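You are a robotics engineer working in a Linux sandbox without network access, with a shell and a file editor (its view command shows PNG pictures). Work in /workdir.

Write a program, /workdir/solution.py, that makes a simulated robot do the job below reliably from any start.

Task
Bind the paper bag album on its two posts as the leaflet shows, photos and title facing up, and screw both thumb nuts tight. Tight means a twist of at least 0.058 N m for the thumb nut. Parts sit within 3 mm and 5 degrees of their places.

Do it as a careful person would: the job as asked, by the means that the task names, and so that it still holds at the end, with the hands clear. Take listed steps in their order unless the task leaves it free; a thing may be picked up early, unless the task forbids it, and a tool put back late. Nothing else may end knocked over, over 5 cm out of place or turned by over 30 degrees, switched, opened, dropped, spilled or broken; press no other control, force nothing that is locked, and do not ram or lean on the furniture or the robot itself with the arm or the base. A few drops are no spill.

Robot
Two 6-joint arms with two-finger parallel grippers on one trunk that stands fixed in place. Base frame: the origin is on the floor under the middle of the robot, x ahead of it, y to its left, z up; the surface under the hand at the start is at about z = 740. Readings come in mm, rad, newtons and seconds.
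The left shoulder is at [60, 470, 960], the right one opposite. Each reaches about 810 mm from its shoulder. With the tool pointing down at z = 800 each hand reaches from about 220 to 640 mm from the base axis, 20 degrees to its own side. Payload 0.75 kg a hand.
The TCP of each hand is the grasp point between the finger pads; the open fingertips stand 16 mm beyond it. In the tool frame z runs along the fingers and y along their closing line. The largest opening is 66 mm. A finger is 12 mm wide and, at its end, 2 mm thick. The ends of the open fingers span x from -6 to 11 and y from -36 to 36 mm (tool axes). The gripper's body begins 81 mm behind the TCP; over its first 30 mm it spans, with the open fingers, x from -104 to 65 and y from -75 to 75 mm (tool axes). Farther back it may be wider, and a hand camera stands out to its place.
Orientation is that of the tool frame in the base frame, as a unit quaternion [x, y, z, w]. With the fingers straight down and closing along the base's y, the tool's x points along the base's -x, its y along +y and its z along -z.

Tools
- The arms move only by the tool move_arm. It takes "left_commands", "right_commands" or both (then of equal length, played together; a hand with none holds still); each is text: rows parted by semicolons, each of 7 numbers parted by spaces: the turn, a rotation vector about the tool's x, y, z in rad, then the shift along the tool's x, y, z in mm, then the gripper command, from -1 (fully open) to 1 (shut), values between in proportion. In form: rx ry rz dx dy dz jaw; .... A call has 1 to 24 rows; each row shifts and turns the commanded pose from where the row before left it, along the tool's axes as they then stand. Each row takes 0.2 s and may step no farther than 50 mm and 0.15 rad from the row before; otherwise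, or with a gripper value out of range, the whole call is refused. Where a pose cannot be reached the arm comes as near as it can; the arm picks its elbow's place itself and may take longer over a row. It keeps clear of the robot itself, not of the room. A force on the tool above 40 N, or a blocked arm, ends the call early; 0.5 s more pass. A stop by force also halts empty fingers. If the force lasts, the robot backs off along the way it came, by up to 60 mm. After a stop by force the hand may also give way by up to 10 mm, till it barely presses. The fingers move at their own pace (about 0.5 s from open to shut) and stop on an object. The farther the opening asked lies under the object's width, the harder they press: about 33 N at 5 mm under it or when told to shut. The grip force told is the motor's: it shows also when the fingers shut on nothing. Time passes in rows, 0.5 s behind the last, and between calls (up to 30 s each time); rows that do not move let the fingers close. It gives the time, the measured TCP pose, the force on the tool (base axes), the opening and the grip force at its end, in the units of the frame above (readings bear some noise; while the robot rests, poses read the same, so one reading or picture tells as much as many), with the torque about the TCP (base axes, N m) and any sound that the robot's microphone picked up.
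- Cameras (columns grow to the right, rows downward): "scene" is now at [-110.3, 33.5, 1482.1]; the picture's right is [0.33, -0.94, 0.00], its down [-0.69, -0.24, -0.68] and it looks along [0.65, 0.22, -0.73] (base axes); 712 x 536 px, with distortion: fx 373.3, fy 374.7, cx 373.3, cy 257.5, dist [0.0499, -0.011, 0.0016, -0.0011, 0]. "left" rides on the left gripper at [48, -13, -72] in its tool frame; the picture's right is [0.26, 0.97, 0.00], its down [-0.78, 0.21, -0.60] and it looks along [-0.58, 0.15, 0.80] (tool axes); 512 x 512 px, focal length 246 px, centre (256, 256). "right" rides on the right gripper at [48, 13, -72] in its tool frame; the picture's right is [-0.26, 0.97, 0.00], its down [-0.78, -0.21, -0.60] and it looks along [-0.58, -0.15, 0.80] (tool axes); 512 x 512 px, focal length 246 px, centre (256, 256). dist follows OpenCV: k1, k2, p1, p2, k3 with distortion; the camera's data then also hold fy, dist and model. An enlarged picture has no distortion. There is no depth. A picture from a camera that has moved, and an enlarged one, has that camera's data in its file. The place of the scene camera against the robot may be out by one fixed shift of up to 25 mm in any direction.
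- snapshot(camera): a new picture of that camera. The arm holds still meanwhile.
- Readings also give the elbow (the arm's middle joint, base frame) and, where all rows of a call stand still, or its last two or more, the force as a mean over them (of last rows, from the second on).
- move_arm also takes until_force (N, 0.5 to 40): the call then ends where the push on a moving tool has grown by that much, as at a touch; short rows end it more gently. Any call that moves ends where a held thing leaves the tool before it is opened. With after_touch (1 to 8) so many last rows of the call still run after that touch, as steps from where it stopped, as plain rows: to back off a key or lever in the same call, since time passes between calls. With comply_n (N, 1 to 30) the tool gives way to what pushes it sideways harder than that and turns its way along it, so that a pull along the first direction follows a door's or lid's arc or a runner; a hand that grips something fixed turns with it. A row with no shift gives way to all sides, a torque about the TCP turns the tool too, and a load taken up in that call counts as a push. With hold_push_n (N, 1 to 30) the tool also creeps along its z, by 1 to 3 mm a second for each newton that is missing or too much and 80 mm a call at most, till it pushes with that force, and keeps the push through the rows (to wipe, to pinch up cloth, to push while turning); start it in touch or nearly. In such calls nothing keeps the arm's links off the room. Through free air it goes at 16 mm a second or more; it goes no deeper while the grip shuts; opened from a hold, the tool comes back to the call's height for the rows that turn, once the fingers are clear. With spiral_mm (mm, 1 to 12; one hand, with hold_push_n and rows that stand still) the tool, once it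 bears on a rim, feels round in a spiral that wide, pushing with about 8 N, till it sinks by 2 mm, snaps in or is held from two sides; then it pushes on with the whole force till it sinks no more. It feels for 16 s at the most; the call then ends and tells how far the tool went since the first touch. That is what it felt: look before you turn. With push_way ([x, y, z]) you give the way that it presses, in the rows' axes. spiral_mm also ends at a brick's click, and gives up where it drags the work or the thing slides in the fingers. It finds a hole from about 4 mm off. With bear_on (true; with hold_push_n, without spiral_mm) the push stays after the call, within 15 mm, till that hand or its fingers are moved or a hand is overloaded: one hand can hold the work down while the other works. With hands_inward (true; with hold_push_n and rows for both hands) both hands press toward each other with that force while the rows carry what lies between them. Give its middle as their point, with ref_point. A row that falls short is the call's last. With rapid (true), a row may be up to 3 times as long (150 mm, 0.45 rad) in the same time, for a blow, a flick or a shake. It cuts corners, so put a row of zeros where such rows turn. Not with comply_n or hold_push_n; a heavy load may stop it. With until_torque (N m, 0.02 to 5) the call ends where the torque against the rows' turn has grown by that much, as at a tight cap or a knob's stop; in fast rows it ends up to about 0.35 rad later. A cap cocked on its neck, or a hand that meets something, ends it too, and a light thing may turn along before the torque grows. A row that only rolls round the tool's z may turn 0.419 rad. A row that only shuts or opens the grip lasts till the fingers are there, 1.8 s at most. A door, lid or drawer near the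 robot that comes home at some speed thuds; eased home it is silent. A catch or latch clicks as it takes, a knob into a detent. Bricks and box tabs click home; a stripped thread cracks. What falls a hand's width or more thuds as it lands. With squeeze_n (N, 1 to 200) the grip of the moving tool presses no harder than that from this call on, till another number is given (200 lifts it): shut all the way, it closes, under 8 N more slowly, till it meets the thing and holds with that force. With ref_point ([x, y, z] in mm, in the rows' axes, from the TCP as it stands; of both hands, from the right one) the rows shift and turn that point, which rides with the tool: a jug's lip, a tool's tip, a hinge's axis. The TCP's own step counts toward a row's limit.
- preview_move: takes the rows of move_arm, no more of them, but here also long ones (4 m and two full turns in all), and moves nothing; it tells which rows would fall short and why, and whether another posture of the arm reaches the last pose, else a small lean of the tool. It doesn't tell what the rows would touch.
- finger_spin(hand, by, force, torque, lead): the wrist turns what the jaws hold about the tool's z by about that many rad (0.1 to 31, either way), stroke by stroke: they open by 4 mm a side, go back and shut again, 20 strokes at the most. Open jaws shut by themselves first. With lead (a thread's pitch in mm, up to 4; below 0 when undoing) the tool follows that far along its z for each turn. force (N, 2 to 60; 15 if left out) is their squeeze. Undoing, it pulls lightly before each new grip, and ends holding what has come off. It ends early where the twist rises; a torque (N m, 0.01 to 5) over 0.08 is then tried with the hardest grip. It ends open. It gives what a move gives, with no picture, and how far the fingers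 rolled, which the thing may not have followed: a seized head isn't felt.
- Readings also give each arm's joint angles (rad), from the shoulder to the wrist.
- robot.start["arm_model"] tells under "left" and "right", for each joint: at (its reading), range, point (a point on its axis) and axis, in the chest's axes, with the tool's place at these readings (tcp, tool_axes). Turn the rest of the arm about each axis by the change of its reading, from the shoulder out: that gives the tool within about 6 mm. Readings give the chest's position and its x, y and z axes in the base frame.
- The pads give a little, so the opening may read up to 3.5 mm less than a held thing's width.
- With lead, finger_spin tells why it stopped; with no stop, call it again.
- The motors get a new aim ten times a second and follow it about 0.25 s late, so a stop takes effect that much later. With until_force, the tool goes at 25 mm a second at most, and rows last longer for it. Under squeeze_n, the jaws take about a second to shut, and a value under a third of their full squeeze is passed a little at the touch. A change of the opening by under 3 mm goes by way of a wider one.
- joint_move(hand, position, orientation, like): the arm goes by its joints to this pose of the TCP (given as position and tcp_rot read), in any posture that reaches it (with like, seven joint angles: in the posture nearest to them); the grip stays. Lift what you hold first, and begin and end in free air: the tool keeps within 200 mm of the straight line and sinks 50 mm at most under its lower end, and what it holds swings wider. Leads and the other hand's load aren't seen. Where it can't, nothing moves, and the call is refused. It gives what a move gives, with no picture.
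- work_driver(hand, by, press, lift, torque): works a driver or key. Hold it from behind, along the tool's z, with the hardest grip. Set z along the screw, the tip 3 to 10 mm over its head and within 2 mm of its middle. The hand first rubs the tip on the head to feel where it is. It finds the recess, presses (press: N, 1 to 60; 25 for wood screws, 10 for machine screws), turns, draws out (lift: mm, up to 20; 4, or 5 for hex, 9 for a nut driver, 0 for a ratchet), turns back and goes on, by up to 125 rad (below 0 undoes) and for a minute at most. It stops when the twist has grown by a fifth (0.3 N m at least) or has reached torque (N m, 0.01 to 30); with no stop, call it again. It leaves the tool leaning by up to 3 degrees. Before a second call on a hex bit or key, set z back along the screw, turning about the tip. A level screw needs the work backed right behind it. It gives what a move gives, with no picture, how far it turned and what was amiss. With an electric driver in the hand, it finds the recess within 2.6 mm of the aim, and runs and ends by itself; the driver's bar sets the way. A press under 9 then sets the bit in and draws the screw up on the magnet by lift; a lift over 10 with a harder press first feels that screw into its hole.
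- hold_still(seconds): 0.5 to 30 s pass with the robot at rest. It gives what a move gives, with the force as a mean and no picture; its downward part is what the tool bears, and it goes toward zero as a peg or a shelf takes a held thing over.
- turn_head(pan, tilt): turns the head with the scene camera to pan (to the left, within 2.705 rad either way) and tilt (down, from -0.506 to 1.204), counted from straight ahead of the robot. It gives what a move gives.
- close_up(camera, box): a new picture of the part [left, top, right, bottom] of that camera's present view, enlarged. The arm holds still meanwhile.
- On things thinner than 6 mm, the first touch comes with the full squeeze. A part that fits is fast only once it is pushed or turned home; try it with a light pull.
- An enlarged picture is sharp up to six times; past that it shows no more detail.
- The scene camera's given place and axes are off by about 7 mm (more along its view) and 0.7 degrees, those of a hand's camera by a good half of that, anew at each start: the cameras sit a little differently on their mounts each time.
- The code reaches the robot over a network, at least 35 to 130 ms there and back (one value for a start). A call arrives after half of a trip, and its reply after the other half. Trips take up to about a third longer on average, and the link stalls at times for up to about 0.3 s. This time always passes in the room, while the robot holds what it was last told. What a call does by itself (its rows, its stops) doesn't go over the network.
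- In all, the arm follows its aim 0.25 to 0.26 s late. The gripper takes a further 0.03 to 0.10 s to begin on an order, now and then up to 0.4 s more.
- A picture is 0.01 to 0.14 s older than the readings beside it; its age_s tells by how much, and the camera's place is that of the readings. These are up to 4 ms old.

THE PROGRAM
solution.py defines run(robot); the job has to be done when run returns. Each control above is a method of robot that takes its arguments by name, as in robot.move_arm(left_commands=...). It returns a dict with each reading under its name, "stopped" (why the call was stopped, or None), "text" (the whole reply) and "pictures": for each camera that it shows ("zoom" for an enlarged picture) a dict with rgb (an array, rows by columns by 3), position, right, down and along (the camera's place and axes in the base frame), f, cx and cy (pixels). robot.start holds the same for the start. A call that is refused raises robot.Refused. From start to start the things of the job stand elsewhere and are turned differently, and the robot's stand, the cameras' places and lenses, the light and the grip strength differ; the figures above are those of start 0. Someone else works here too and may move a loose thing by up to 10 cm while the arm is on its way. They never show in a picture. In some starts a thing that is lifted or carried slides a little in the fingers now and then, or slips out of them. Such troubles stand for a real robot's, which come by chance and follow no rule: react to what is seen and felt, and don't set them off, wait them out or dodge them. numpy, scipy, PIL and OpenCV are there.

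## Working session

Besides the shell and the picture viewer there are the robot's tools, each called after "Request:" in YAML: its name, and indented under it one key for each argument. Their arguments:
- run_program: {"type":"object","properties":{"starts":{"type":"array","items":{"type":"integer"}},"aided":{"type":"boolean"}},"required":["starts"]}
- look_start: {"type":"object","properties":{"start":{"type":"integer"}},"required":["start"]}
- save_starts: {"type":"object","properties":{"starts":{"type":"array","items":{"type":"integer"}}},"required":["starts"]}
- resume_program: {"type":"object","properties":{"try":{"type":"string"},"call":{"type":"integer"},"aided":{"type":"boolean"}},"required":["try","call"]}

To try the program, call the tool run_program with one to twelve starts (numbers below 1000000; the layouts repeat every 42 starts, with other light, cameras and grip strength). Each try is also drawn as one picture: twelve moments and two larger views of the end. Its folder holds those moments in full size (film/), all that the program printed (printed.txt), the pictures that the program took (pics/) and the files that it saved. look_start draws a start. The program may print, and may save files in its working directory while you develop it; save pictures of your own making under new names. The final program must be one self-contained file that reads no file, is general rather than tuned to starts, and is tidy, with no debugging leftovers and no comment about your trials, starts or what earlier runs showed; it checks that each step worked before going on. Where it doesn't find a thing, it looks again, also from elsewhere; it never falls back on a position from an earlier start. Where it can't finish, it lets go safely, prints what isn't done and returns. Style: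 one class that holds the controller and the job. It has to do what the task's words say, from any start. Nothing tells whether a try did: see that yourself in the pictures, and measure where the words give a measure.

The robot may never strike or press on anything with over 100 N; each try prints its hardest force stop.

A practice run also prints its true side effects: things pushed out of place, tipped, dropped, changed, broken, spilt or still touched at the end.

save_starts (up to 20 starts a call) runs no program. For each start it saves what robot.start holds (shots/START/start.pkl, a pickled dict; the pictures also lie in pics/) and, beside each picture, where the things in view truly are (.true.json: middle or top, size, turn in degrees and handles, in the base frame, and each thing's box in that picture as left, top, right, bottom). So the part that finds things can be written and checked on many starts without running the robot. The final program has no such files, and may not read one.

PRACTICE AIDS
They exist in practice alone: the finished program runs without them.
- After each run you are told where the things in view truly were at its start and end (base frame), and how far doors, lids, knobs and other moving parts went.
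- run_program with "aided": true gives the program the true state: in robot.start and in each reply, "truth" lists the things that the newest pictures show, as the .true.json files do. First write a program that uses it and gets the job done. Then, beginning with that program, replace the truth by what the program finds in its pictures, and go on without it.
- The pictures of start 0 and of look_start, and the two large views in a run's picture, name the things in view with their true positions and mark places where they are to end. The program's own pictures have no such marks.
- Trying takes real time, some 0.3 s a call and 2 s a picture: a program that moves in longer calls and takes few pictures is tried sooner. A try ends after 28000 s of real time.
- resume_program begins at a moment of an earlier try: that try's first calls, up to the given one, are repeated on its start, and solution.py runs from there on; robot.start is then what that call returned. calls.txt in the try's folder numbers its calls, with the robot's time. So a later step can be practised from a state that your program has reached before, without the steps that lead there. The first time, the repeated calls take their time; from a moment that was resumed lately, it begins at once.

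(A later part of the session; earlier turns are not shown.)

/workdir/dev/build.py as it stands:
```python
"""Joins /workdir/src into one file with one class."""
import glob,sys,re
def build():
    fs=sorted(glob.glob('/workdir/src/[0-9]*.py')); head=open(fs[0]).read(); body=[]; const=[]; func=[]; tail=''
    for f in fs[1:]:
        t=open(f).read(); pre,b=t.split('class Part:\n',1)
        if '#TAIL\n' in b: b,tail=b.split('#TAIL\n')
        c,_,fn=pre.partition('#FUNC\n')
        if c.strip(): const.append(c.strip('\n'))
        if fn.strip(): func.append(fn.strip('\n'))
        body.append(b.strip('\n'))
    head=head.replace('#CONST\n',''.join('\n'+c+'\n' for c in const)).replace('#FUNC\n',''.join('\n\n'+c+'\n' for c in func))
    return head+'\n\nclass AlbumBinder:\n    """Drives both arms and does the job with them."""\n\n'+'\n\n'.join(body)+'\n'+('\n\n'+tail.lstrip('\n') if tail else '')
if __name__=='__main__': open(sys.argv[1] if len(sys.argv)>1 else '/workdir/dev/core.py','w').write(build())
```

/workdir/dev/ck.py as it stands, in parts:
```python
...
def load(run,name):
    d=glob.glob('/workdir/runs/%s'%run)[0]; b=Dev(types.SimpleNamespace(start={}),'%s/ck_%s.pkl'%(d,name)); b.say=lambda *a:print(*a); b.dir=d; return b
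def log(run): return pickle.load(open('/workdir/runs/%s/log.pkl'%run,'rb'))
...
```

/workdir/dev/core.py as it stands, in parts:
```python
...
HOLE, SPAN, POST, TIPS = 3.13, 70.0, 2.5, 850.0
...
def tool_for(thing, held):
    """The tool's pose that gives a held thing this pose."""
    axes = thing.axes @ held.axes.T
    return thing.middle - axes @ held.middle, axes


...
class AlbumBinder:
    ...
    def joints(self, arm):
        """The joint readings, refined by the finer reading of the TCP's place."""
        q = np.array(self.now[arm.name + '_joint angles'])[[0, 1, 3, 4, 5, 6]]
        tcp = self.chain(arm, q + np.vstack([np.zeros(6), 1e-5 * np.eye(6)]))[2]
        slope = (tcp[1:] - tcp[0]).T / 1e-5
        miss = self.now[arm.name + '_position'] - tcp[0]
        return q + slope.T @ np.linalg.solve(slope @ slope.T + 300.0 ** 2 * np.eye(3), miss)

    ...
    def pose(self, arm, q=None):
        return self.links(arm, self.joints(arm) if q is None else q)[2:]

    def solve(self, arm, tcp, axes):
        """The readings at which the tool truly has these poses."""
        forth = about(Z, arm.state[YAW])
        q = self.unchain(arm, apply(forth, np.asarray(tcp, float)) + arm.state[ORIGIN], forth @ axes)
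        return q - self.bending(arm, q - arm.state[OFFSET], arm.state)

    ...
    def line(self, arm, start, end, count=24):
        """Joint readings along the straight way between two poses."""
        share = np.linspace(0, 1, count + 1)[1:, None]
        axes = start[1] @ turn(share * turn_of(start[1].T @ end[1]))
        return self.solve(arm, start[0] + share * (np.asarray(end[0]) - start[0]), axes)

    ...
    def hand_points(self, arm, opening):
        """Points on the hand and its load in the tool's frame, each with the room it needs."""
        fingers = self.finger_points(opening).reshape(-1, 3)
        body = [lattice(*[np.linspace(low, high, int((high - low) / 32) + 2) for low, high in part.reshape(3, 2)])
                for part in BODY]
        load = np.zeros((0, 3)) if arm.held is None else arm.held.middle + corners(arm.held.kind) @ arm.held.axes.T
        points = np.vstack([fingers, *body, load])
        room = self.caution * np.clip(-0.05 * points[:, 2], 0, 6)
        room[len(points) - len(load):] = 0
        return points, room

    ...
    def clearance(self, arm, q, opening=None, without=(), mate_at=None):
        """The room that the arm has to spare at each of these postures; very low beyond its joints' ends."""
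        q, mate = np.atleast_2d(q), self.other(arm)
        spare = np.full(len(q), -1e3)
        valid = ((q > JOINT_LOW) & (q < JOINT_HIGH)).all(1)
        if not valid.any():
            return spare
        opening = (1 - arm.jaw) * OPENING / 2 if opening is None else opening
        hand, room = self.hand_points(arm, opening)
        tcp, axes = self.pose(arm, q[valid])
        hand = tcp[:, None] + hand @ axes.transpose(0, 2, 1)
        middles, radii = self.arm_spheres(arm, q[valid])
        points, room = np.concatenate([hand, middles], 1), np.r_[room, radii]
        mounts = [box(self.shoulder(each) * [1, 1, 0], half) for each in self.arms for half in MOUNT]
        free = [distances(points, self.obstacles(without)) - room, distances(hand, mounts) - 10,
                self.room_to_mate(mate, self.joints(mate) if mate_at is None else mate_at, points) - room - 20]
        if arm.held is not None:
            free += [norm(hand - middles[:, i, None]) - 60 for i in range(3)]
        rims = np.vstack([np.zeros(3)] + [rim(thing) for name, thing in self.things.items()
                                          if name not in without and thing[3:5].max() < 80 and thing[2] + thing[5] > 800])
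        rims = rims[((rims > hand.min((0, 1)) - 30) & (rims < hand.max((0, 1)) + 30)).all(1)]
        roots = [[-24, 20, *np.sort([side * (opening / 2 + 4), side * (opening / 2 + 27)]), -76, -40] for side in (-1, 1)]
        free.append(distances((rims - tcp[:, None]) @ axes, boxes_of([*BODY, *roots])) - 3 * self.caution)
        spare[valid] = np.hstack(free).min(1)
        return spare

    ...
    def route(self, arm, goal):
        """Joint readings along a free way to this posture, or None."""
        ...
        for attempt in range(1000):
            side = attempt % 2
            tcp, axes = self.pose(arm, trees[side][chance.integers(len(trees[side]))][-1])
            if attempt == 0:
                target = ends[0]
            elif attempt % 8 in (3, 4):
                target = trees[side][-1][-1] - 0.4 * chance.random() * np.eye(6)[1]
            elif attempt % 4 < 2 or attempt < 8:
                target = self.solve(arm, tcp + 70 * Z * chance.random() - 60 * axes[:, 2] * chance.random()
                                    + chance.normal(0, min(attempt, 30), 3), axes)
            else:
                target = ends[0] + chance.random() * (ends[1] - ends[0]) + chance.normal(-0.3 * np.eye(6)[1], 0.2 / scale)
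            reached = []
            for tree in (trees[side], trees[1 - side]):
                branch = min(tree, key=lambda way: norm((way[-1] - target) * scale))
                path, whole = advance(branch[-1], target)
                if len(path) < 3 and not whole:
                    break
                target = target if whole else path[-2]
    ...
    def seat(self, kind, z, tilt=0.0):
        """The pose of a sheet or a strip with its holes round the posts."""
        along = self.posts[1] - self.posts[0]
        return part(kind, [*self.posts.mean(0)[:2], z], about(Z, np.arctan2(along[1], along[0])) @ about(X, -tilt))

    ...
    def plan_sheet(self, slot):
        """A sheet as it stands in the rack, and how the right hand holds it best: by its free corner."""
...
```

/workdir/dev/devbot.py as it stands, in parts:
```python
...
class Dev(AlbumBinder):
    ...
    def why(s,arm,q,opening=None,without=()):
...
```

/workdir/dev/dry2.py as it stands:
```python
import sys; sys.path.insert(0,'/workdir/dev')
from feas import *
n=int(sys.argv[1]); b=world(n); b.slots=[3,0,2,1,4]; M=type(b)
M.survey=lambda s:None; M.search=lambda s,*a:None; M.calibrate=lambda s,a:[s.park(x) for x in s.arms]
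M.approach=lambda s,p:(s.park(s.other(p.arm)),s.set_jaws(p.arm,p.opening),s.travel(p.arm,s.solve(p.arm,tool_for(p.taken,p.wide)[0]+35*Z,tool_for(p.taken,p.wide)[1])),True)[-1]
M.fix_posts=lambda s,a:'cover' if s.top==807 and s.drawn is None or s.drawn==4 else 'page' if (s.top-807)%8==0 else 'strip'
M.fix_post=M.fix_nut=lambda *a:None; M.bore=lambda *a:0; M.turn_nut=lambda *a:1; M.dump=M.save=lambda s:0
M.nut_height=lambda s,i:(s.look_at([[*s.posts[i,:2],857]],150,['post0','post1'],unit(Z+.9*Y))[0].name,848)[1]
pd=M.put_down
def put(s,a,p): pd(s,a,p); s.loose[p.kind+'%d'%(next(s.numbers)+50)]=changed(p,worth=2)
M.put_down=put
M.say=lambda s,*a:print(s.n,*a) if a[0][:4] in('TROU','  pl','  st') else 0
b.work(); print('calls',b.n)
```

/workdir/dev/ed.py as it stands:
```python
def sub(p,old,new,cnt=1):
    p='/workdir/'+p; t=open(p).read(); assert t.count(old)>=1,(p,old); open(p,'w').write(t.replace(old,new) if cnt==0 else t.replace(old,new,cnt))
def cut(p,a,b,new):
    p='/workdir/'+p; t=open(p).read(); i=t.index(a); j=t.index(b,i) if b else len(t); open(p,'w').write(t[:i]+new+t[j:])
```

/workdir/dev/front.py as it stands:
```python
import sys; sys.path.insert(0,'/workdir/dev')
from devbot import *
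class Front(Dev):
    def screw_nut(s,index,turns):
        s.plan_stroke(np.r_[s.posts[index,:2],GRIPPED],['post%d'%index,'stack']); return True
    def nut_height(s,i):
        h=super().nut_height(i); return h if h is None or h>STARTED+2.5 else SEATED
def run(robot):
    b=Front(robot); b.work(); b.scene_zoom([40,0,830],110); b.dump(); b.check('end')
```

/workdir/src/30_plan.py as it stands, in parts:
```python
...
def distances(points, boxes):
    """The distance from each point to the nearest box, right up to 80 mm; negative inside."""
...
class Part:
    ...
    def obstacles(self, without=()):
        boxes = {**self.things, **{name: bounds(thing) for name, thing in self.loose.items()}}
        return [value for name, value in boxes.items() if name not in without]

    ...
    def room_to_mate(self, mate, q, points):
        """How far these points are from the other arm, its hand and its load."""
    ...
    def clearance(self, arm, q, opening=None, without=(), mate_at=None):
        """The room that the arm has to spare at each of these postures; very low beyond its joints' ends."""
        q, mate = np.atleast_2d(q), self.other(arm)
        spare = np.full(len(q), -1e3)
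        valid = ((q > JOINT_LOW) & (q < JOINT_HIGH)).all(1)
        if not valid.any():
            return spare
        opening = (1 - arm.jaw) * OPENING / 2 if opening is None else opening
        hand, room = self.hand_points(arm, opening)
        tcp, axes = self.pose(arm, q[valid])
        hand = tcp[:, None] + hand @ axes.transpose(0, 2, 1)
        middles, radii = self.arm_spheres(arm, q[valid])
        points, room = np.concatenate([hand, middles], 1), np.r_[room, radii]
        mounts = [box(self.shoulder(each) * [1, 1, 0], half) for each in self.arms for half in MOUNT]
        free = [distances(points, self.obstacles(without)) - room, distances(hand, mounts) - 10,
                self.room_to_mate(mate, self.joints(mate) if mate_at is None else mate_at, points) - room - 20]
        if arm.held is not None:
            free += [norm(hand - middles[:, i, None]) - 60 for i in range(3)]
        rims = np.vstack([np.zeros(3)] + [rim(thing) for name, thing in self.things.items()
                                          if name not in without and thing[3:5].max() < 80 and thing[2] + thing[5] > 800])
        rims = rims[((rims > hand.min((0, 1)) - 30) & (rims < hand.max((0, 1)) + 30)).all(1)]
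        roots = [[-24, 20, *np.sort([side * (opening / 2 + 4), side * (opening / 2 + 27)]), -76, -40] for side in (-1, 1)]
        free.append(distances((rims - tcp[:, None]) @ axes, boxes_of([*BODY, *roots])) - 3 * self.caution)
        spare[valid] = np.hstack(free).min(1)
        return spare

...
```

Request:
run_program:
  starts: [231,233]

```text
start 231: the program ran to its end; ended at 1328 s after 624 calls; force stops 0; side effects: none; picture: runs/036_start231/film.png
truly, at the start (base frame, mm): paper bag page middle [571.0, -155.0, 819.0], turned -180.0 degrees; spacer strip middle [576.0, 315.0, 760.0], turned 159.0 degrees; paper bag page middle [397.0, -155.0, 819.0], turned -180.0 degrees; spacer strip middle [394.0, 148.0, 760.0], turned -133.0 degrees; paper bag page middle [513.0, -155.0, 819.0], turned -180.0 degrees; spacer strip middle [368.0, 288.0, 760.0], turned 161.0 degrees; paper bag page middle [455.0, -155.0, 819.0], turned -180.0 degrees; spacer strip middle [489.0, 267.0, 760.0], turned 7.0 degrees; floral front cover middle [632.0, -155.0, 822.0], turned -18.0 degrees; thumb nut middle [586.0, 201.0, 765.0], turned -78.0 degrees; thumb nut middle [543.0, 188.0, 765.0], turned -49.0 degrees; post-bound back cover middle [555.0, 80.0, 826.0], turned -90.0 degrees; binding project board middle [515.0, 80.0, 774.0], turned -90.0 degrees
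truly, at the end (base frame, mm): paper bag page middle [557.0, 79.0, 810.0], turned -89.0 degrees; paper bag page middle [558.0, 79.0, 818.0], turned -89.0 degrees; spacer strip middle [557.0, 131.0, 812.0], turned 91.0 degrees; paper bag page middle [558.0, 80.0, 826.0], turned -90.0 degrees; spacer strip middle [557.0, 131.0, 820.0], turned 91.0 degrees; paper bag page middle [556.0, 80.0, 834.0], turned -90.0 degrees; spacer strip middle [557.0, 131.0, 828.0], turned 91.0 degrees; floral front cover middle [556.0, 80.0, 840.0], turned -90.0 degrees; thumb nut middle [521.0, 131.0, 848.0], turned 18.0 degrees; thumb nut middle [591.0, 131.0, 848.0], turned 148.0 degrees

start 233: the program ran to its end; ended at 1164 s after 609 calls; force stops 0; side effects: none; picture: runs/036_start233/film.png
truly, at the start (base frame, mm): paper bag page middle [521.0, -205.0, 819.0], turned -180.0 degrees; spacer strip middle [549.0, 165.0, 760.0], turned -171.0 degrees; paper bag page middle [347.0, -205.0, 819.0], turned -180.0 degrees; spacer strip middle [336.0, 178.0, 760.0], turned -140.0 degrees; paper bag page middle [463.0, -205.0, 819.0], turned -180.0 degrees; spacer strip middle [426.0, 358.0, 760.0], turned -75.0 degrees; paper bag page middle [405.0, -205.0, 819.0], turned -180.0 degrees; spacer strip middle [431.0, 223.0, 760.0], turned -180.0 degrees; floral front cover middle [582.0, -205.0, 822.0], turned -22.0 degrees; thumb nut middle [405.0, 116.0, 765.0], turned -107.0 degrees; thumb nut middle [344.0, 65.0, 765.0], turned -80.0 degrees; post-bound back cover middle [505.0, 30.0, 826.0], turned -90.0 degrees; binding project board middle [465.0, 30.0, 774.0], turned -90.0 degrees
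truly, at the end (base frame, mm): paper bag page middle [507.0, 29.0, 810.0], turned -90.0 degrees; paper bag page middle [507.0, 29.0, 818.0], turned -90.0 degrees; spacer strip middle [507.0, 81.0, 812.0], turned 90.0 degrees; paper bag page middle [507.0, 29.0, 826.0], turned -89.0 degrees; spacer strip middle [507.0, 81.0, 828.0], turned 91.0 degrees; paper bag page middle [507.0, 29.0, 834.0], turned -89.0 degrees; spacer strip middle [507.0, 81.0, 820.0], turned 91.0 degrees; floral front cover middle [506.0, 30.0, 840.0], turned -90.0 degrees; thumb nut middle [471.0, 81.0, 848.0], turned -80.0 degrees; thumb nut middle [541.0, 81.0, 848.0], turned -83.0 degrees; cloth middle [674.0, 533.0, 746.0], its own corners [[536.0, 635.0, 743.0], [535.0, 428.0, 745.0], [825.0, 453.0, 741.0], [812.0, 591.0, 741.0]], 59% lying open
```

```bash
cd /workdir; ls runs/036_start231; cat runs/036_*/printed.txt; tail -3 runs/036_start231/calls.txt | cut -c1-200
```

```text
calls.txt
film
film.png
pics
printed.txt
solution.py
622 1323.4 s close_up
623 1325.2 s move_arm
624 1328.3 s move_arm
```

View /workdir/runs/036_start231/film.png

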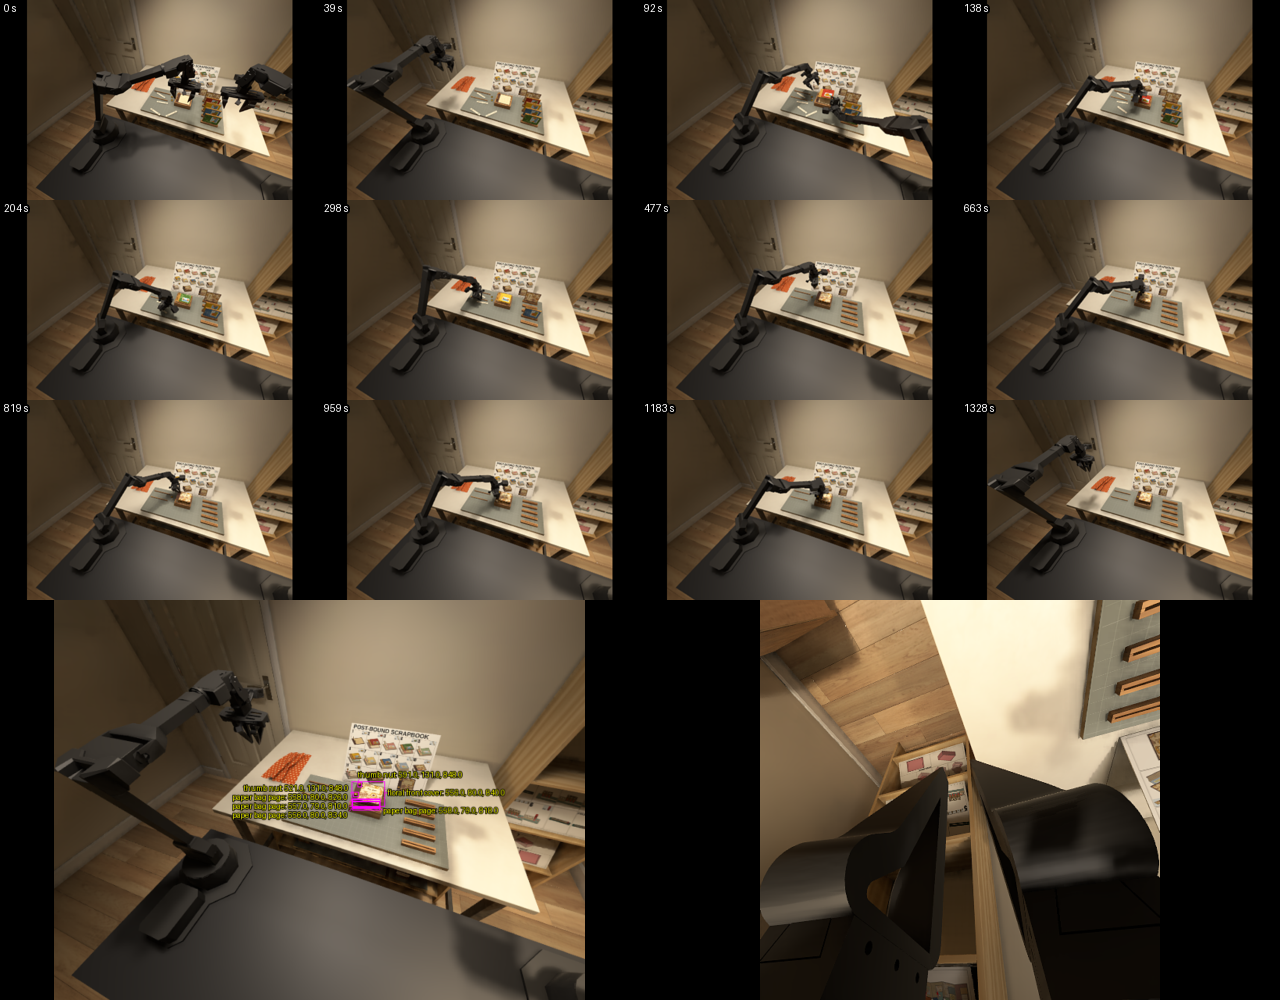

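```bash
cd /workdir; for r in 036_start231 036_start233; do echo $r; awk '{print $1,$2,$4}' runs/$r/calls.txt | awk '{ if ($3!="move_arm") printf "%s:%s:%s ", $1,int($2),substr($3,1,1)}' | tr ' ' '\n' | tail -32 | tr '\n' ' '; echo; ls -l --time-style=full-iso runs/$r/calls.txt runs/$r/solution.py | cut -c30-; done; grep -h "STEP fasten\|CHECK end" runs/034_*/out.txt | cut -c1-80 | head -40; grep -h "hard\|light" runs/034_start84/out.txt | head -50 | cut -c1-60
```

```text
036_start231
227:377:c 234:387:s 236:388:c 241:393:c 246:398:j 248:400:s 249:400:c 251:402:j 253:407:s 261:428:s 262:428:c 264:429:c 271:436:c 274:439:c 280:463:s 281:463:c 290:481:s 292:482:c 297:487:c 303:498:s 444:894:j 447:902:s 448:902:c 451:910:s 452:910:c 461:929:s 463:930:c 472:938:c 478:950:s 619:1318:j 621:1323:s 622:1323:c 
72 1970-01-01 00:00:00.000000000 +0000 runs/036_start231/calls.txt
19 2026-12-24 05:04:48.870859865 +0000 runs/036_start231/solution.py
036_start233
230:348:s 232:349:c 235:352:c 240:356:j 242:358:s 243:358:c 246:364:s 251:369:j 255:382:s 256:382:c 258:383:c 259:383:c 264:388:c 267:390:c 272:409:s 273:409:c 280:419:s 282:419:c 287:423:c 293:434:s 434:783:j 436:786:s 437:786:c 441:799:s 442:799:c 449:807:s 451:808:c 457:813:c 463:824:s 604:1155:j 606:1159:s 607:1159:c 
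99 1970-01-01 00:00:00.000000000 +0000 runs/036_start233/calls.txt
19 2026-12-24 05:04:48.729357073 +0000 runs/036_start233/solution.py
236 CHECK end
427 STEP fasten (1, 0) t 674.4 real 862
723 STEP fasten (0, 0) t 1426.3 real 3020
879 STEP fasten (0, 1) t 1613.6 real 3230
991 STEP fasten (0, 2) t 1730.1 real 3459
1103 STEP fasten (0, 3) t 1845.8 real 3642
1217 STEP fasten (0, 4) t 1963.8 real 3792
1331 CHECK end
271 STEP fasten (1, 0) t 448.2 real 480
565 STEP fasten (1, 1) t 1121.2 real 2891
713 STEP fasten (0, 0) t 1494.5 real 4103
926 CHECK end
302 STEP fasten (1, 0) t 423.9 real 533
488 STEP fasten (0, 0) t 880.7 real 2248
531 STEP fasten (0, 1) t 944.2 real 2318
684 CHECK end
309 STEP fasten (1, 0) t 451.7 real 558
481 STEP fasten (0, 0) t 843.3 real 1891
525 STEP fasten (0, 1) t 904.7 real 2004
571 STEP fasten (0, 2) t 977.9 real 2098
657 STEP fasten (0, 3) t 1118.1 real 2351
698 STEP fasten (0, 4) t 1174.0 real 2512
732 CHECK end
173 CHECK end
274 STEP fasten (1, 0) t 412.9 real 461
443 STEP fasten (0, 0) t 845.2 real 2144
621 CHECK end
174 CHECK end
264 STEP fasten (1, 0) t 373.8 real 420
438 STEP fasten (0, 0) t 776.9 real 1936
613 CHECK end
266 STEP fasten (1, 0) t 422.5 real 467
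437 STEP fasten (0, 0) t 830.4 real 1865
629 CHECK end
293 STEP fasten (1, 0) t 497.6 real 650
368 STEP fasten (1, 1) t 587.7 real 843
551 STEP fasten (0, 0) t 1057.9 real 2272
783 CHECK end
314 STEP fasten (1, 0) t 477.5 real 559
354 STEP fasten (1, 1) t 559.7 real 721
300   light True [-0.47 -0.4  -2.34]
304   light False [-0.22  0.41 -2.69]
308   light False [-0.33  0.2  -2.48]
312   light False [ 0.22  0.21 -2.51]
316   light False [ 0.11  0.73 -2.64]
320   light False [ 0.45 -0.72 -2.88]
324   light False [ 0.78 -0.62 -2.7 ]
328   light False [ 0.18  0.3  -2.55]
332   light False [ 1.24 -0.72 -2.59]
336   light False [ 0.62 -0.59 -2.52]
340   light False [ 0.44 -0.26 -2.45]
344   light False [ 0.96 -0.6  -2.14]
348   light False [ 0.46 -0.61 -2.14]
352   light False [ 0.48  0.22 -2.29]
356   light False [ 0.5  -0.65 -2.25]
360   light False [ 0.51 -0.55 -2.07]
364   light False [ 0.88 -0.15 -1.95]
368   light False [ 0.37 -1.04 -2.11]
372   light False [ 0.39 -0.2  -1.92]
376   light False [ 0.65 -0.47 -1.86]
380   light False [ 1.64 -0.98 -1.98]
384   light False [ 0.58 -0.67 -2.03]
388   light False [ 0.88 -0.48 -1.89]
392   light False [ 0.84 -0.72 -2.3 ]
396   light False [ 0.77 -0.75 -2.33]
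400   light False [ 1.28 -1.08 -2.33]
404   light False [ 0.47 -1.33 -2.74]
408   light True [ 0.27 -1.07 -2.74]
416   hard True [ 0.81 -1.2  -2.98]
424   hard True [ 0.7  -0.96 -2.66]
432   hard True [ 0.67 -1.23 -2.77]
472   light True [ 0.45 -1.4  -2.91]
476   light False [ 0.75 -1.77 -3.14]
480   light False [ 0.06 -1.91 -3.07]
484   light False [ 0.16 -1.66 -2.97]
488   light False [ 0.2  -2.09 -3.16]
492   light False [-0.67 -2.35 -3.14]
496   light False [-0.51 -2.92 -3.22]
500   light False [-0.28 -2.49 -3.06]
504   light False [-0.37 -2.55 -3.19]
508   light False [-0.14 -3.61 -3.28]
512   light False [-1.14 -3.69 -2.93]
516   light False [-0.64 -3.77 -3.39]
520   light False [-1.96 -3.81 -3.12]
524   light False [-1.06 -4.27 -3.22]
528   light False [-1.06 -3.96 -3.13]
532   light False [-2.12 -4.37 -3.29]
536   light False [-2.16 -4.32 -3.33]
540   light False [-2.65 -5.05 -3.08]
544   light False [-2.24 -5.19 -3.01]
```

```bash
cd /workdir; cat /tmp/t19.py; cat dev/ck.py; cat dev/feas.py | head -40
```

```text
import sys,re; sys.path.insert(0,'/workdir/dev')
from ck import *
import time
for run,ck,n,num in (('035_start128','free_nuts',54,0),('035_start138','free_nuts',56,0),('035_start160','free_nuts',57,0),('035_start139','bind_strip3',156,2)):
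    b=load(run,ck); L=log(run); b.now=[r[3] for r in L[:n] if 'left_position' in r[3]][-1]
    for a,(aim,st) in zip(b.arms,L[n-1][4]): a.state=st
    slot=b.slots[num]; sheet,grip=b.plan_sheet(slot); del b.things['sheet%d'%slot]; arm=b.right; arm.held=grip; arm.jaw=1; b.left.jaw=-1
    tcp,axes=tool_for(b.seat('sheet',TIPS+24,.1),grip); goal=b.solve(arm,tcp-14*Y,axes)
    print(run,b.B,'q',b.joints(arm),'goal',goal,b.why(arm,b.joints(arm)),b.why(arm,goal))
    res=[]
    for s in range(4):
        b.chance=np.random.default_rng(s); t=time.time(); p=b.route(arm,goal); res.append('%s %.1fs'%(None if p is None else len(p),time.time()-t))
    print('  ',res)
import sys,os; sys.path.insert(0,'/workdir/dev'); os.chdir('/tmp')
from devbot import *
import glob,types
def load(run,name):
    d=glob.glob('/workdir/runs/%s'%run)[0]; b=Dev(types.SimpleNamespace(start={}),'%s/ck_%s.pkl'%(d,name)); b.say=lambda *a:print(*a); b.dir=d; return b
def log(run): return pickle.load(open('/workdir/runs/%s/log.pkl'%run,'rb'))
def view(run,n): return pickle.load(open(glob.glob('/workdir/runs/%s/v%04d*'%(run,n))[0],'rb'))
import sys,os,time; sys.path.insert(0,'/workdir/dev'); os.chdir('/tmp')
from mock import *
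from devbot import *
ODD={22:(90,-90),25:(90,90),34:(90,90),5:(38,90)}
def world(n):
    b=mocked(Dev)(Mock(n)); b.aided_origin(); b.furnish(b.B); b.aided_survey()
    for t in b.loose.values():
        if t.kind=='nut' and n in ODD and abs(t.axes[2,2])<.95: t.axes=about(Z,D(ODD[n][1]))@about(Y,D(ODD[n][0]))
    if n in (10,16,24): b.loose['nutx']=changed(part('nut',[131,11,764.5] if n==10 else [129,15,764.5] if n==16 else [119,-12,764.5]),worth=2)
    return b
def tag(b,p,t,leg):
    return '%s%s%.0f/%d%s%s%s'%(t.kind[0],p.arm.name[0].upper(),min(p.cost,99),round(np.degrees(np.arctan2(-p.shut.axes[0,2],-p.shut.axes[2,2]))*-1),'k%.1f'%norm(turn_of(p.wide.axes.T@p.shut.axes)) if (p.wide.axes!=p.shut.axes).any() else '','' if p.final else '*','!%.1f'%b.caution if b.caution<1 else '')+(str(t.middle.astype(int))+str(round(np.degrees(np.arctan2(t.axes[1,0],t.axes[0,0])))) if p.cost>15 and not leg else '')
if __name__=='__main__':
  for n in (map(int,sys.argv[1:]) if sys.argv[1:] else range(42)):
    t0=time.time(); b=world(n); out=[]
    for k in b.known('nut'):
        goal=part('nut',[75,52,853]); b.things['stack']=block((-18,98),(-64,64),846); late=b.plan_carry(k,goal,2).cost; b.things['stack']=block((-18,98),(-64,64),807)
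        if not np.isfinite(late):
            for b.caution in (1,.2,-.6):
                p=b.plan_carry(k,goal,2,False)
                if p.cost<99: break
            out.append('EARLY '+tag(b,p,b.loose[k],0)); b.caution=1
            if p.cost<99: b.loose[k]=p.placed
    for step,slot in enumerate((3,0,2,1,4,None)):
        if slot is not None: del b.things['sheet%d'%slot]; b.top=min(811+8*step,843); b.things['stack']=block((-18,98),(-64,64),b.top+3)
        kind='strip' if step<4 else 'nut'
        goal=part('strip',[40,52,846]) if step<4 else part('nut',[75 if step==4 else 5,52,853])
        names=[k for k,t in b.loose.items() if t.kind==kind]
        if not names: continue
        for leg in range(4):
            for halts,b.caution,lim in ((0,1,10),(2,1,999),(2,.2,999),(2,-.6,999)):
                P={k:b.plan_carry(k,goal,halts) for k in names}
                if min(p.cost for p in P.values())<lim: break
            k=min(P,key=lambda k:P[k].cost); p=P[k]; t=b.loose.pop(k)
            out.append(tag(b,p,t,leg)); b.caution=1
            if p.final or p.cost>98: break
            b.loose[k]=p.placed
    print(n,b.B[:2].astype(int),*out,'%.0fs'%(time.time()-t0),flush=True)
```

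```bash
cd /workdir; python3 /tmp/t19.py 2>&1 | cut -c1-330; for s in 53 61; do echo == $s; grep -B14 -m1 -A6 "TROUBLE" runs/034_start$s/out.txt | cut -c1-260; done
```

```text
035_start128 [415. 130.   0.] q [0.35 0.34 1.62 1.17 1.07 1.42] goal [ 1.19  0.86  1.52 -2.27  0.94  0.97] {'mate': 214.2} {'mate': 11.1, 'sheet0': 9.3, 'sheet1': 5.2}
   ['127 11.1s', 'None 15.4s', 'None 14.6s', '146 15.1s']
035_start138 [465. 180.   0.] q [0.41 0.57 1.22 1.06 1.1  1.59] goal [ 1.11  1.02  1.15 -2.25  0.75  0.78] {'mate': 216.9} {'mate': 8.2, 'sheet0': 3.7, 'sheet1': 5.1}
   ['None 15.8s', 'None 16.0s', 'None 14.6s', 'None 15.5s']
035_start160 [465. -20.   0.] q [0.   0.47 1.47 1.11 1.47 1.17] goal [ 0.94  0.69  1.94 -2.63  1.12  1.16] {'mate': 198.7} {'mate': 15.9, 'sheet1': 9.9}
   ['192 15.0s', 'None 15.0s', 'None 16.5s', 'None 15.3s']
035_start139 [465.  30.   0.] q [0.12 0.25 1.77 1.14 1.23 1.28] goal [ 0.98  0.72  1.84 -2.59  0.99  1.25] {'mate': 209.6} {'mate': 6.1, 'sheet1': 4.6}
   ['143 9.5s', '140 8.6s', '141 1.4s', '133 16.8s']
== 53
129   holes fit 0.49 moved [ 0.77 -0.02 -0.12  0.77 -0.03  0.11] rel [ 1.8  -2.07 13.    1.83 -2.51 12.93]
130   settle 0.18 in 1
133   holes fit 0.53 moved [ 0.04 -0.14  0.56  0.04 -0.03 -0.34] rel [ 0.52 -0.2  -1.86  0.53  0.15 -2.79]
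135   jaws 24 -> 24.1 0.0 dt 1.0
138 look left True 1.2 [-0.1   0.14  0.03]
139   posts fit 0.47 [ 5.25 52.7  75.01 52.79]
139   uppermost strip
139 CHECK bind_strip3
139 STEP bind_sheet (2, 0) t 212.1 real 240
140   jaws 30 -> 29.8 0.0 dt 1.6
142 look right True 0.8 [0.21 0.26 0.47]
144   settle 0.91 in 1
145   jaws 0 -> 6.8 22.7 dt 1.0
147 STOP stopped in row 6 (right hand): the held thing left the tool; the commanded pose is now the measured one t: 225.5 | left_position: [493.9, 222.4, 959.1] | left_tcp_rot: [0.894, 0.433, -0.006, 0.111] | left_ft_force: [0.2, 1.3, 0.3] | left_ft_torque: [-
148 TROUBLE RuntimeError('a part slipped out of the right hand') send:417 < follow:438 < glide:453 < draw_sheet:1526 < bind_sheet:1570
149   TRUTH page[40, 0, 810] y-90 t0; strip[40, 53, 820] y90 t0; page[42, 0, 818] y-89 t0; strip[-121, 128, 760] y71 t0; page[-4, -278, 838] y94 t92; strip[148, 233, 760] y5 t0; page[-61, -235, 819] y-180 t92; strip[41, 52, 812] y-90 t0; cover[117, -235, 822] 
150   jaws 27 -> 27.0 0.1 dt 1.2
152 STEP bind_sheet (2, 1) t 237.5 real 261
154 look left True 3.7 [-0.35 -0.86 -0.27]
155   posts fit 0.58 [ 5.1  52.62 74.99 52.62]
155   uppermost strip
== 61
130   settle 1.34 in 1
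131   holes fit 0.53 moved [-0.27  0.13 -0.17 -0.27 -0.16  0.37] rel [ 1.73 -0.52 10.36  1.81 -0.67 10.88]
132   settle 0.12 in 1
135   holes fit 0.54 moved [-0.53  0.26 -0.45 -0.56  0.23  1.5 ] rel [-1.18 -0.62 -3.28 -1.14 -0.6  -1.28]
137   jaws 24 -> 24.2 0.1 dt 0.9
140 look left True 1.4 [-0.1  -0.18  0.1 ]
141   posts fit 0.46 [ 4.75 51.69 74.63 51.62]
141   uppermost strip
141 CHECK bind_strip3
141 STEP bind_sheet (2, 0) t 200.9 real 230
142   jaws 30 -> 29.6 0.0 dt 1.3
144 look right True 1.5 [ 0.3  -0.03  0.08]
146   settle 0.56 in 1
147   jaws 0 -> 6.8 26.5 dt 1.0
149 TROUBLE RuntimeError('a part slipped out of the right hand') send:417 < follow:438 < glide:453 < draw_sheet:1526 < bind_sheet:1570
150   TRUTH page[40, -1, 810] y-90 t0; strip[153, 103, 760] y172 t0; page[40, 0, 818] y-90 t0; strip[41, 51, 820] y-90 t0; page[1, -292, 920] y95 t94; strip[41, 52, 812] y-90 t0; page[-61, -235, 819] y-180 t92; strip[-49, 289, 760] y136 t0; cover[117, -235, 82
151   jaws 27 -> 26.6 0.0 dt 1.5
153 STEP bind_sheet (2, 1) t 223.3 real 250
155 look left True 0.7 [ 0.04  0.05 -0.01]
156   posts fit 0.54 [ 4.77 51.9  74.57 51.88]
156   uppermost strip
```

```bash
cd /workdir; cat > /tmp/t20.py <<'E'
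import sys,re; sys.path.insert(0,'/workdir/dev')
from ck import *
import time
for run,ck,n,num in (('035_start128','free_nuts',54,0),('035_start138','free_nuts',56,0),('035_start160','free_nuts',57,0),('035_start139','bind_strip3',156,2)):
    b=load(run,ck); L=log(run); b.now=[r[3] for r in L[:n] if 'left_position' in r[3]][-1]
    for a,(aim,st) in zip(b.arms,L[n-1][4]): a.state=st
    slot=b.slots[num]; sheet,grip=b.plan_sheet(slot); del b.things['sheet%d'%slot]; arm=b.right; arm.held=grip; arm.jaw=1; b.left.jaw=-1
    tcp,axes=tool_for(b.seat('sheet',TIPS+24,.1),grip); goal=b.solve(arm,tcp-14*Y,axes)
    print(run,'left',b.pose(b.left)[0],b.pose(b.left)[1][:,2],'tool',tcp,axes[:,2])
    for off in ([0,-14,0],[0,-50,10],[0,-70,25],[0,-90,40],[-30,-70,30],[30,-70,30],[0,-120,70]):
        q=b.solve(arm,tcp+off,axes); res=[]
        for s in range(3 if off[1]<-60 and off[0]==0 else 0):
            b.chance=np.random.default_rng(s); t=time.time(); p=b.route(arm,q); res.append('%s %.1fs'%(None if p is None else len(p),time.time()-t))
        print('  ',off,b.why(arm,q),'%.1f'%b.clearance(arm,b.line(arm,(tcp+off,axes),(tcp-14*Y,axes))).min(),res)
E
python3 /tmp/t20.py 2>&1 | cut -c1-200
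```

```text
035_start128 left [ 14.42  53.47 933.57] [-0.71 -0.45 -0.54] tool [ -2.   -47.5  883.98] [ 0.87  0.5  -0.05]
   [0, -14, 0] {'mate': 11.1, 'sheet0': 9.3, 'sheet1': 5.2} 5.2 []
   [0, -50, 10] {'mate': 16.2, 'sheet0': -7.1, 'sheet1': -4.1} -8.9 []
   [0, -70, 25] {'mate': 11.4, 'sheet0': 3.9, 'sheet1': -5.0} -6.2 ['160 1.8s', '172 1.7s', '135 4.0s']
   [0, -90, 40] {'mate': 9.6, 'sheet0': 1.1, 'sheet1': -7.8} -7.8 ['123 0.3s', '123 0.8s', '128 0.8s']
   [-30, -70, 30] {'mate': 6.9, 'sheet0': -12.9} -11.0 []
   [30, -70, 30] {'mate': 7.2, 'sheet0': 4.1, 'sheet1': -11.6} -11.1 []
   [0, -120, 70] {'mate': 33.2, 'sheet0': 1.7, 'sheet1': 0.8} -7.8 ['121 0.3s', '126 0.3s', '146 0.6s']
035_start138 left [ 14.55  42.01 936.35] [-0.57 -0.7  -0.44] tool [ -2.   -47.5  883.98] [ 0.84  0.53 -0.05]
   [0, -14, 0] {'mate': 8.2, 'sheet0': 3.7, 'sheet1': 5.1} 3.7 []
   [0, -50, 10] {'mate': 13.9, 'sheet0': -7.2, 'sheet1': -5.3} -10.1 []
   [0, -70, 25] {'mate': 9.1, 'sheet0': 4.4, 'sheet1': -7.0} -7.8 ['129 1.1s', '118 2.7s', '162 6.5s']
   [0, -90, 40] {'mate': 7.6, 'sheet0': 2.7, 'sheet1': -7.6} -7.6 ['129 0.4s', '125 0.2s', '120 0.4s']
   [-30, -70, 30] {'mate': 5.6, 'sheet0': -13.1} -10.8 []
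   [30, -70, 30] {'mate': 5.3, 'sheet0': 3.0, 'sheet1': -11.4} -11.2 []
   [0, -120, 70] {'mate': 28.4, 'sheet0': 3.3, 'sheet1': 1.1} -7.6 ['122 0.3s', '119 0.2s', '119 0.3s']
035_start160 left [  4.37  50.76 930.37] [ 0.17 -0.11 -0.98] tool [ -2.   -47.5  883.98] [ 0.91  0.42 -0.04]
   [0, -14, 0] {'mate': 15.9, 'sheet1': 9.9} 9.9 []
   [0, -50, 10] {'mate': 11.3, 'sheet0': -6.9, 'sheet1': -4.1} -7.4 []
   [0, -70, 25] {'mate': -1.2} -6.4 ['145 10.3s', 'None 15.7s', 'None 16.0s']
   [0, -90, 40] {'mate': -0.5, 'sheet1': -3.4} -7.4 ['141 0.5s', '139 3.1s', '146 3.7s']
   [-30, -70, 30] {'mate': -5.0, 'sheet0': -5.7} -8.2 []
   [30, -70, 30] {'mate': -4.3, 'sheet1': -7.7} -6.5 []
   [0, -120, 70] {'mate': 28.6, 'sheet0': -1.1, 'sheet1': 0.3} -13.9 ['133 0.7s', '145 0.3s', '143 0.3s']
035_start139 left [ 31.73  57.45 923.66] [ 0.45 -0.02 -0.89] tool [ -2.19 -47.96 883.98] [ 0.86  0.5  -0.05]
   [0, -14, 0] {'mate': 6.1, 'sheet1': 4.6} 4.6 []
   [0, -50, 10] {'mate': 0.3, 'sheet1': -4.1} -6.8 []
   [0, -70, 25] {'mate': -8.0} -8.7 ['141 0.7s', '137 1.2s', '148 1.0s']
   [0, -90, 40] {'mate': 7.8, 'sheet1': -7.9} -12.0 ['139 0.4s', '142 0.3s', '134 0.5s']
   [-30, -70, 30] {'mate': -12.8} -16.1 []
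   [30, -70, 30] {'mate': -12.5} -16.2 []
   [0, -120, 70] {'mate': 29.8, 'sheet1': 0.8} -17.2 ['133 0.3s', '134 0.2s', '133 0.4s']
```

```bash
cd /workdir; python3 - <<'E'
import sys; sys.path.insert(0,'dev')
from ed import *
sub('src/30_plan.py',"""        free = [distances(points, self.obstacles(without)) - room, distances(hand, mounts) - 10,
                self.room_to_mate(mate, self.joints(mate) if mate_at is None else mate_at, points) - room - 20]""",
"""        apart = self.room_to_mate(mate, self.joints(mate) if mate_at is None else mate_at, points) - room
        free = [distances(points, self.obstacles(without)) - room, distances(hand, mounts) - 10, apart - np.where(room, 20, 4)]""")
E
python3 dev/build.py; python3 /tmp/t19.py 2>&1 | cut -c1-330
```

```text
035_start128 [415. 130.   0.] q [0.35 0.34 1.62 1.17 1.07 1.42] goal [ 1.19  0.86  1.52 -2.27  0.94  0.97] {'mate': 214.2} {'mate': 27.1, 'post0': 19.9, 'post1': 19.9, 'sheet0': 9.3, 'sheet1': 5.2}
   ['134 4.0s', '117 1.9s', '117 9.5s', '127 3.4s']
035_start138 [465. 180.   0.] q [0.41 0.57 1.22 1.06 1.1  1.59] goal [ 1.11  1.02  1.15 -2.25  0.75  0.78] {'mate': 216.9} {'mate': 24.2, 'post0': 19.9, 'post1': 19.9, 'sheet0': 3.7, 'sheet1': 5.1}
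   ['162 3.3s', '149 13.0s', '127 1.9s', '136 3.5s']
035_start160 [465. -20.   0.] q [0.   0.47 1.47 1.11 1.47 1.17] goal [ 0.94  0.69  1.94 -2.63  1.12  1.16] {'mate': 198.7} {'mate': 31.9, 'post0': 19.9, 'post1': 19.9, 'sheet0': 22.5, 'sheet1': 9.9}
   ['None 14.5s', '145 8.4s', '146 7.5s', '175 5.5s']
035_start139 [465.  30.   0.] q [0.12 0.25 1.77 1.14 1.23 1.28] goal [ 0.98  0.72  1.84 -2.59  0.99  1.25] {'mate': 209.6} {'mate': 22.1, 'post0': 20.0, 'post1': 19.9, 'sheet1': 4.6}
   ['144 3.6s', '133 2.7s', '165 1.7s', '148 3.5s']
```

```bash
cd /workdir; python3 - <<'E'
import sys; sys.path.insert(0,'dev')
from ed import *
sub('src/30_plan.py',"""        apart = self.room_to_mate(mate, self.joints(mate) if mate_at is None else mate_at, points) - room
        free = [distances(points, self.obstacles(without)) - room, distances(hand, mounts) - 10, apart - np.where(room, 20, 4)]""",
"""        free = [distances(points, self.obstacles(without)) - room, distances(hand, mounts) - 10,
                self.room_to_mate(mate, self.joints(mate) if mate_at is None else mate_at, points) - room - apart]""")
sub('src/30_plan.py',"""        hand, room = self.hand_points(arm, opening)
""","""        hand, room, apart = self.hand_points(arm, opening)
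""")
sub('src/30_plan.py',"""        points, room = np.concatenate([hand, middles], 1), np.r_[room, radii]
""","""        points, room, apart = np.concatenate([hand, middles], 1), np.r_[room, radii], np.r_[apart, 0 * radii + 20]
""")
sub('src/30_plan.py',"""each with the room it needs.""","""the room that each needs, and its extra room to the other arm.""")
sub('src/30_plan.py',"""        room = self.caution * np.clip(-0.05 * points[:, 2], 0, 6)
        room[len(points) - len(load):] = 0
        return points, room""","""        own = np.arange(len(points)) < len(points) - len(load)
        return points, own * self.caution * np.clip(-0.05 * points[:, 2], 0, 6), np.where(own, 20, 4)""")
sub('src/30_plan.py',"""                target = self.solve(arm, tcp + 70 * Z * chance.random() - 60 * axes[:, 2] * chance.random()
                                    + chance.normal(0, min(attempt, 30), 3), axes)
""","""                shifts = chance.random((16, 2)) @ [70 * Z, -60 * axes[:, 2]] + chance.normal(0, min(attempt, 40), (16, 3))
                targets = self.solve(arm, tcp + shifts * chance.uniform(0.3, 1), axes + np.zeros((16, 1, 1)))
                target = targets[np.minimum(self.clearance(arm, targets), 20).argmax()]
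""")
E
grep -n "hand_points" src/* dev/*.py | grep -v core.py; python3 dev/build.py; python3 /tmp/t19.py 2>&1 | cut -c1-330 | grep "^  "
```

```text
src/30_plan.py:63:    def hand_points(self, arm, opening):
src/30_plan.py:109:        hand, room, apart = self.hand_points(arm, opening)
   ['130 13.5s', '132 7.0s', '144 1.4s', '118 1.9s']
   ['165 17.5s', '131 3.0s', '126 5.4s', '140 2.6s']
   ['203 6.0s', '136 3.0s', '161 3.1s', '142 4.4s']
   ['187 2.7s', '140 2.4s', '165 1.4s', '154 1.7s']
```

```bash
cd /workdir
cp solution.py /tmp/sol_036.py; cp dev/front.py solution.py; python3 dev/dry2.py 5 2>&1 | tail -3 | cut -c1-200
```

```text
156   plan nut4 left 6.1 final [121.  356.  750.5] tool [-0.   -0.22 -0.97] skew 0.00
171   stroke left 90 [ 0.53  0.   -0.85]
calls 178
```

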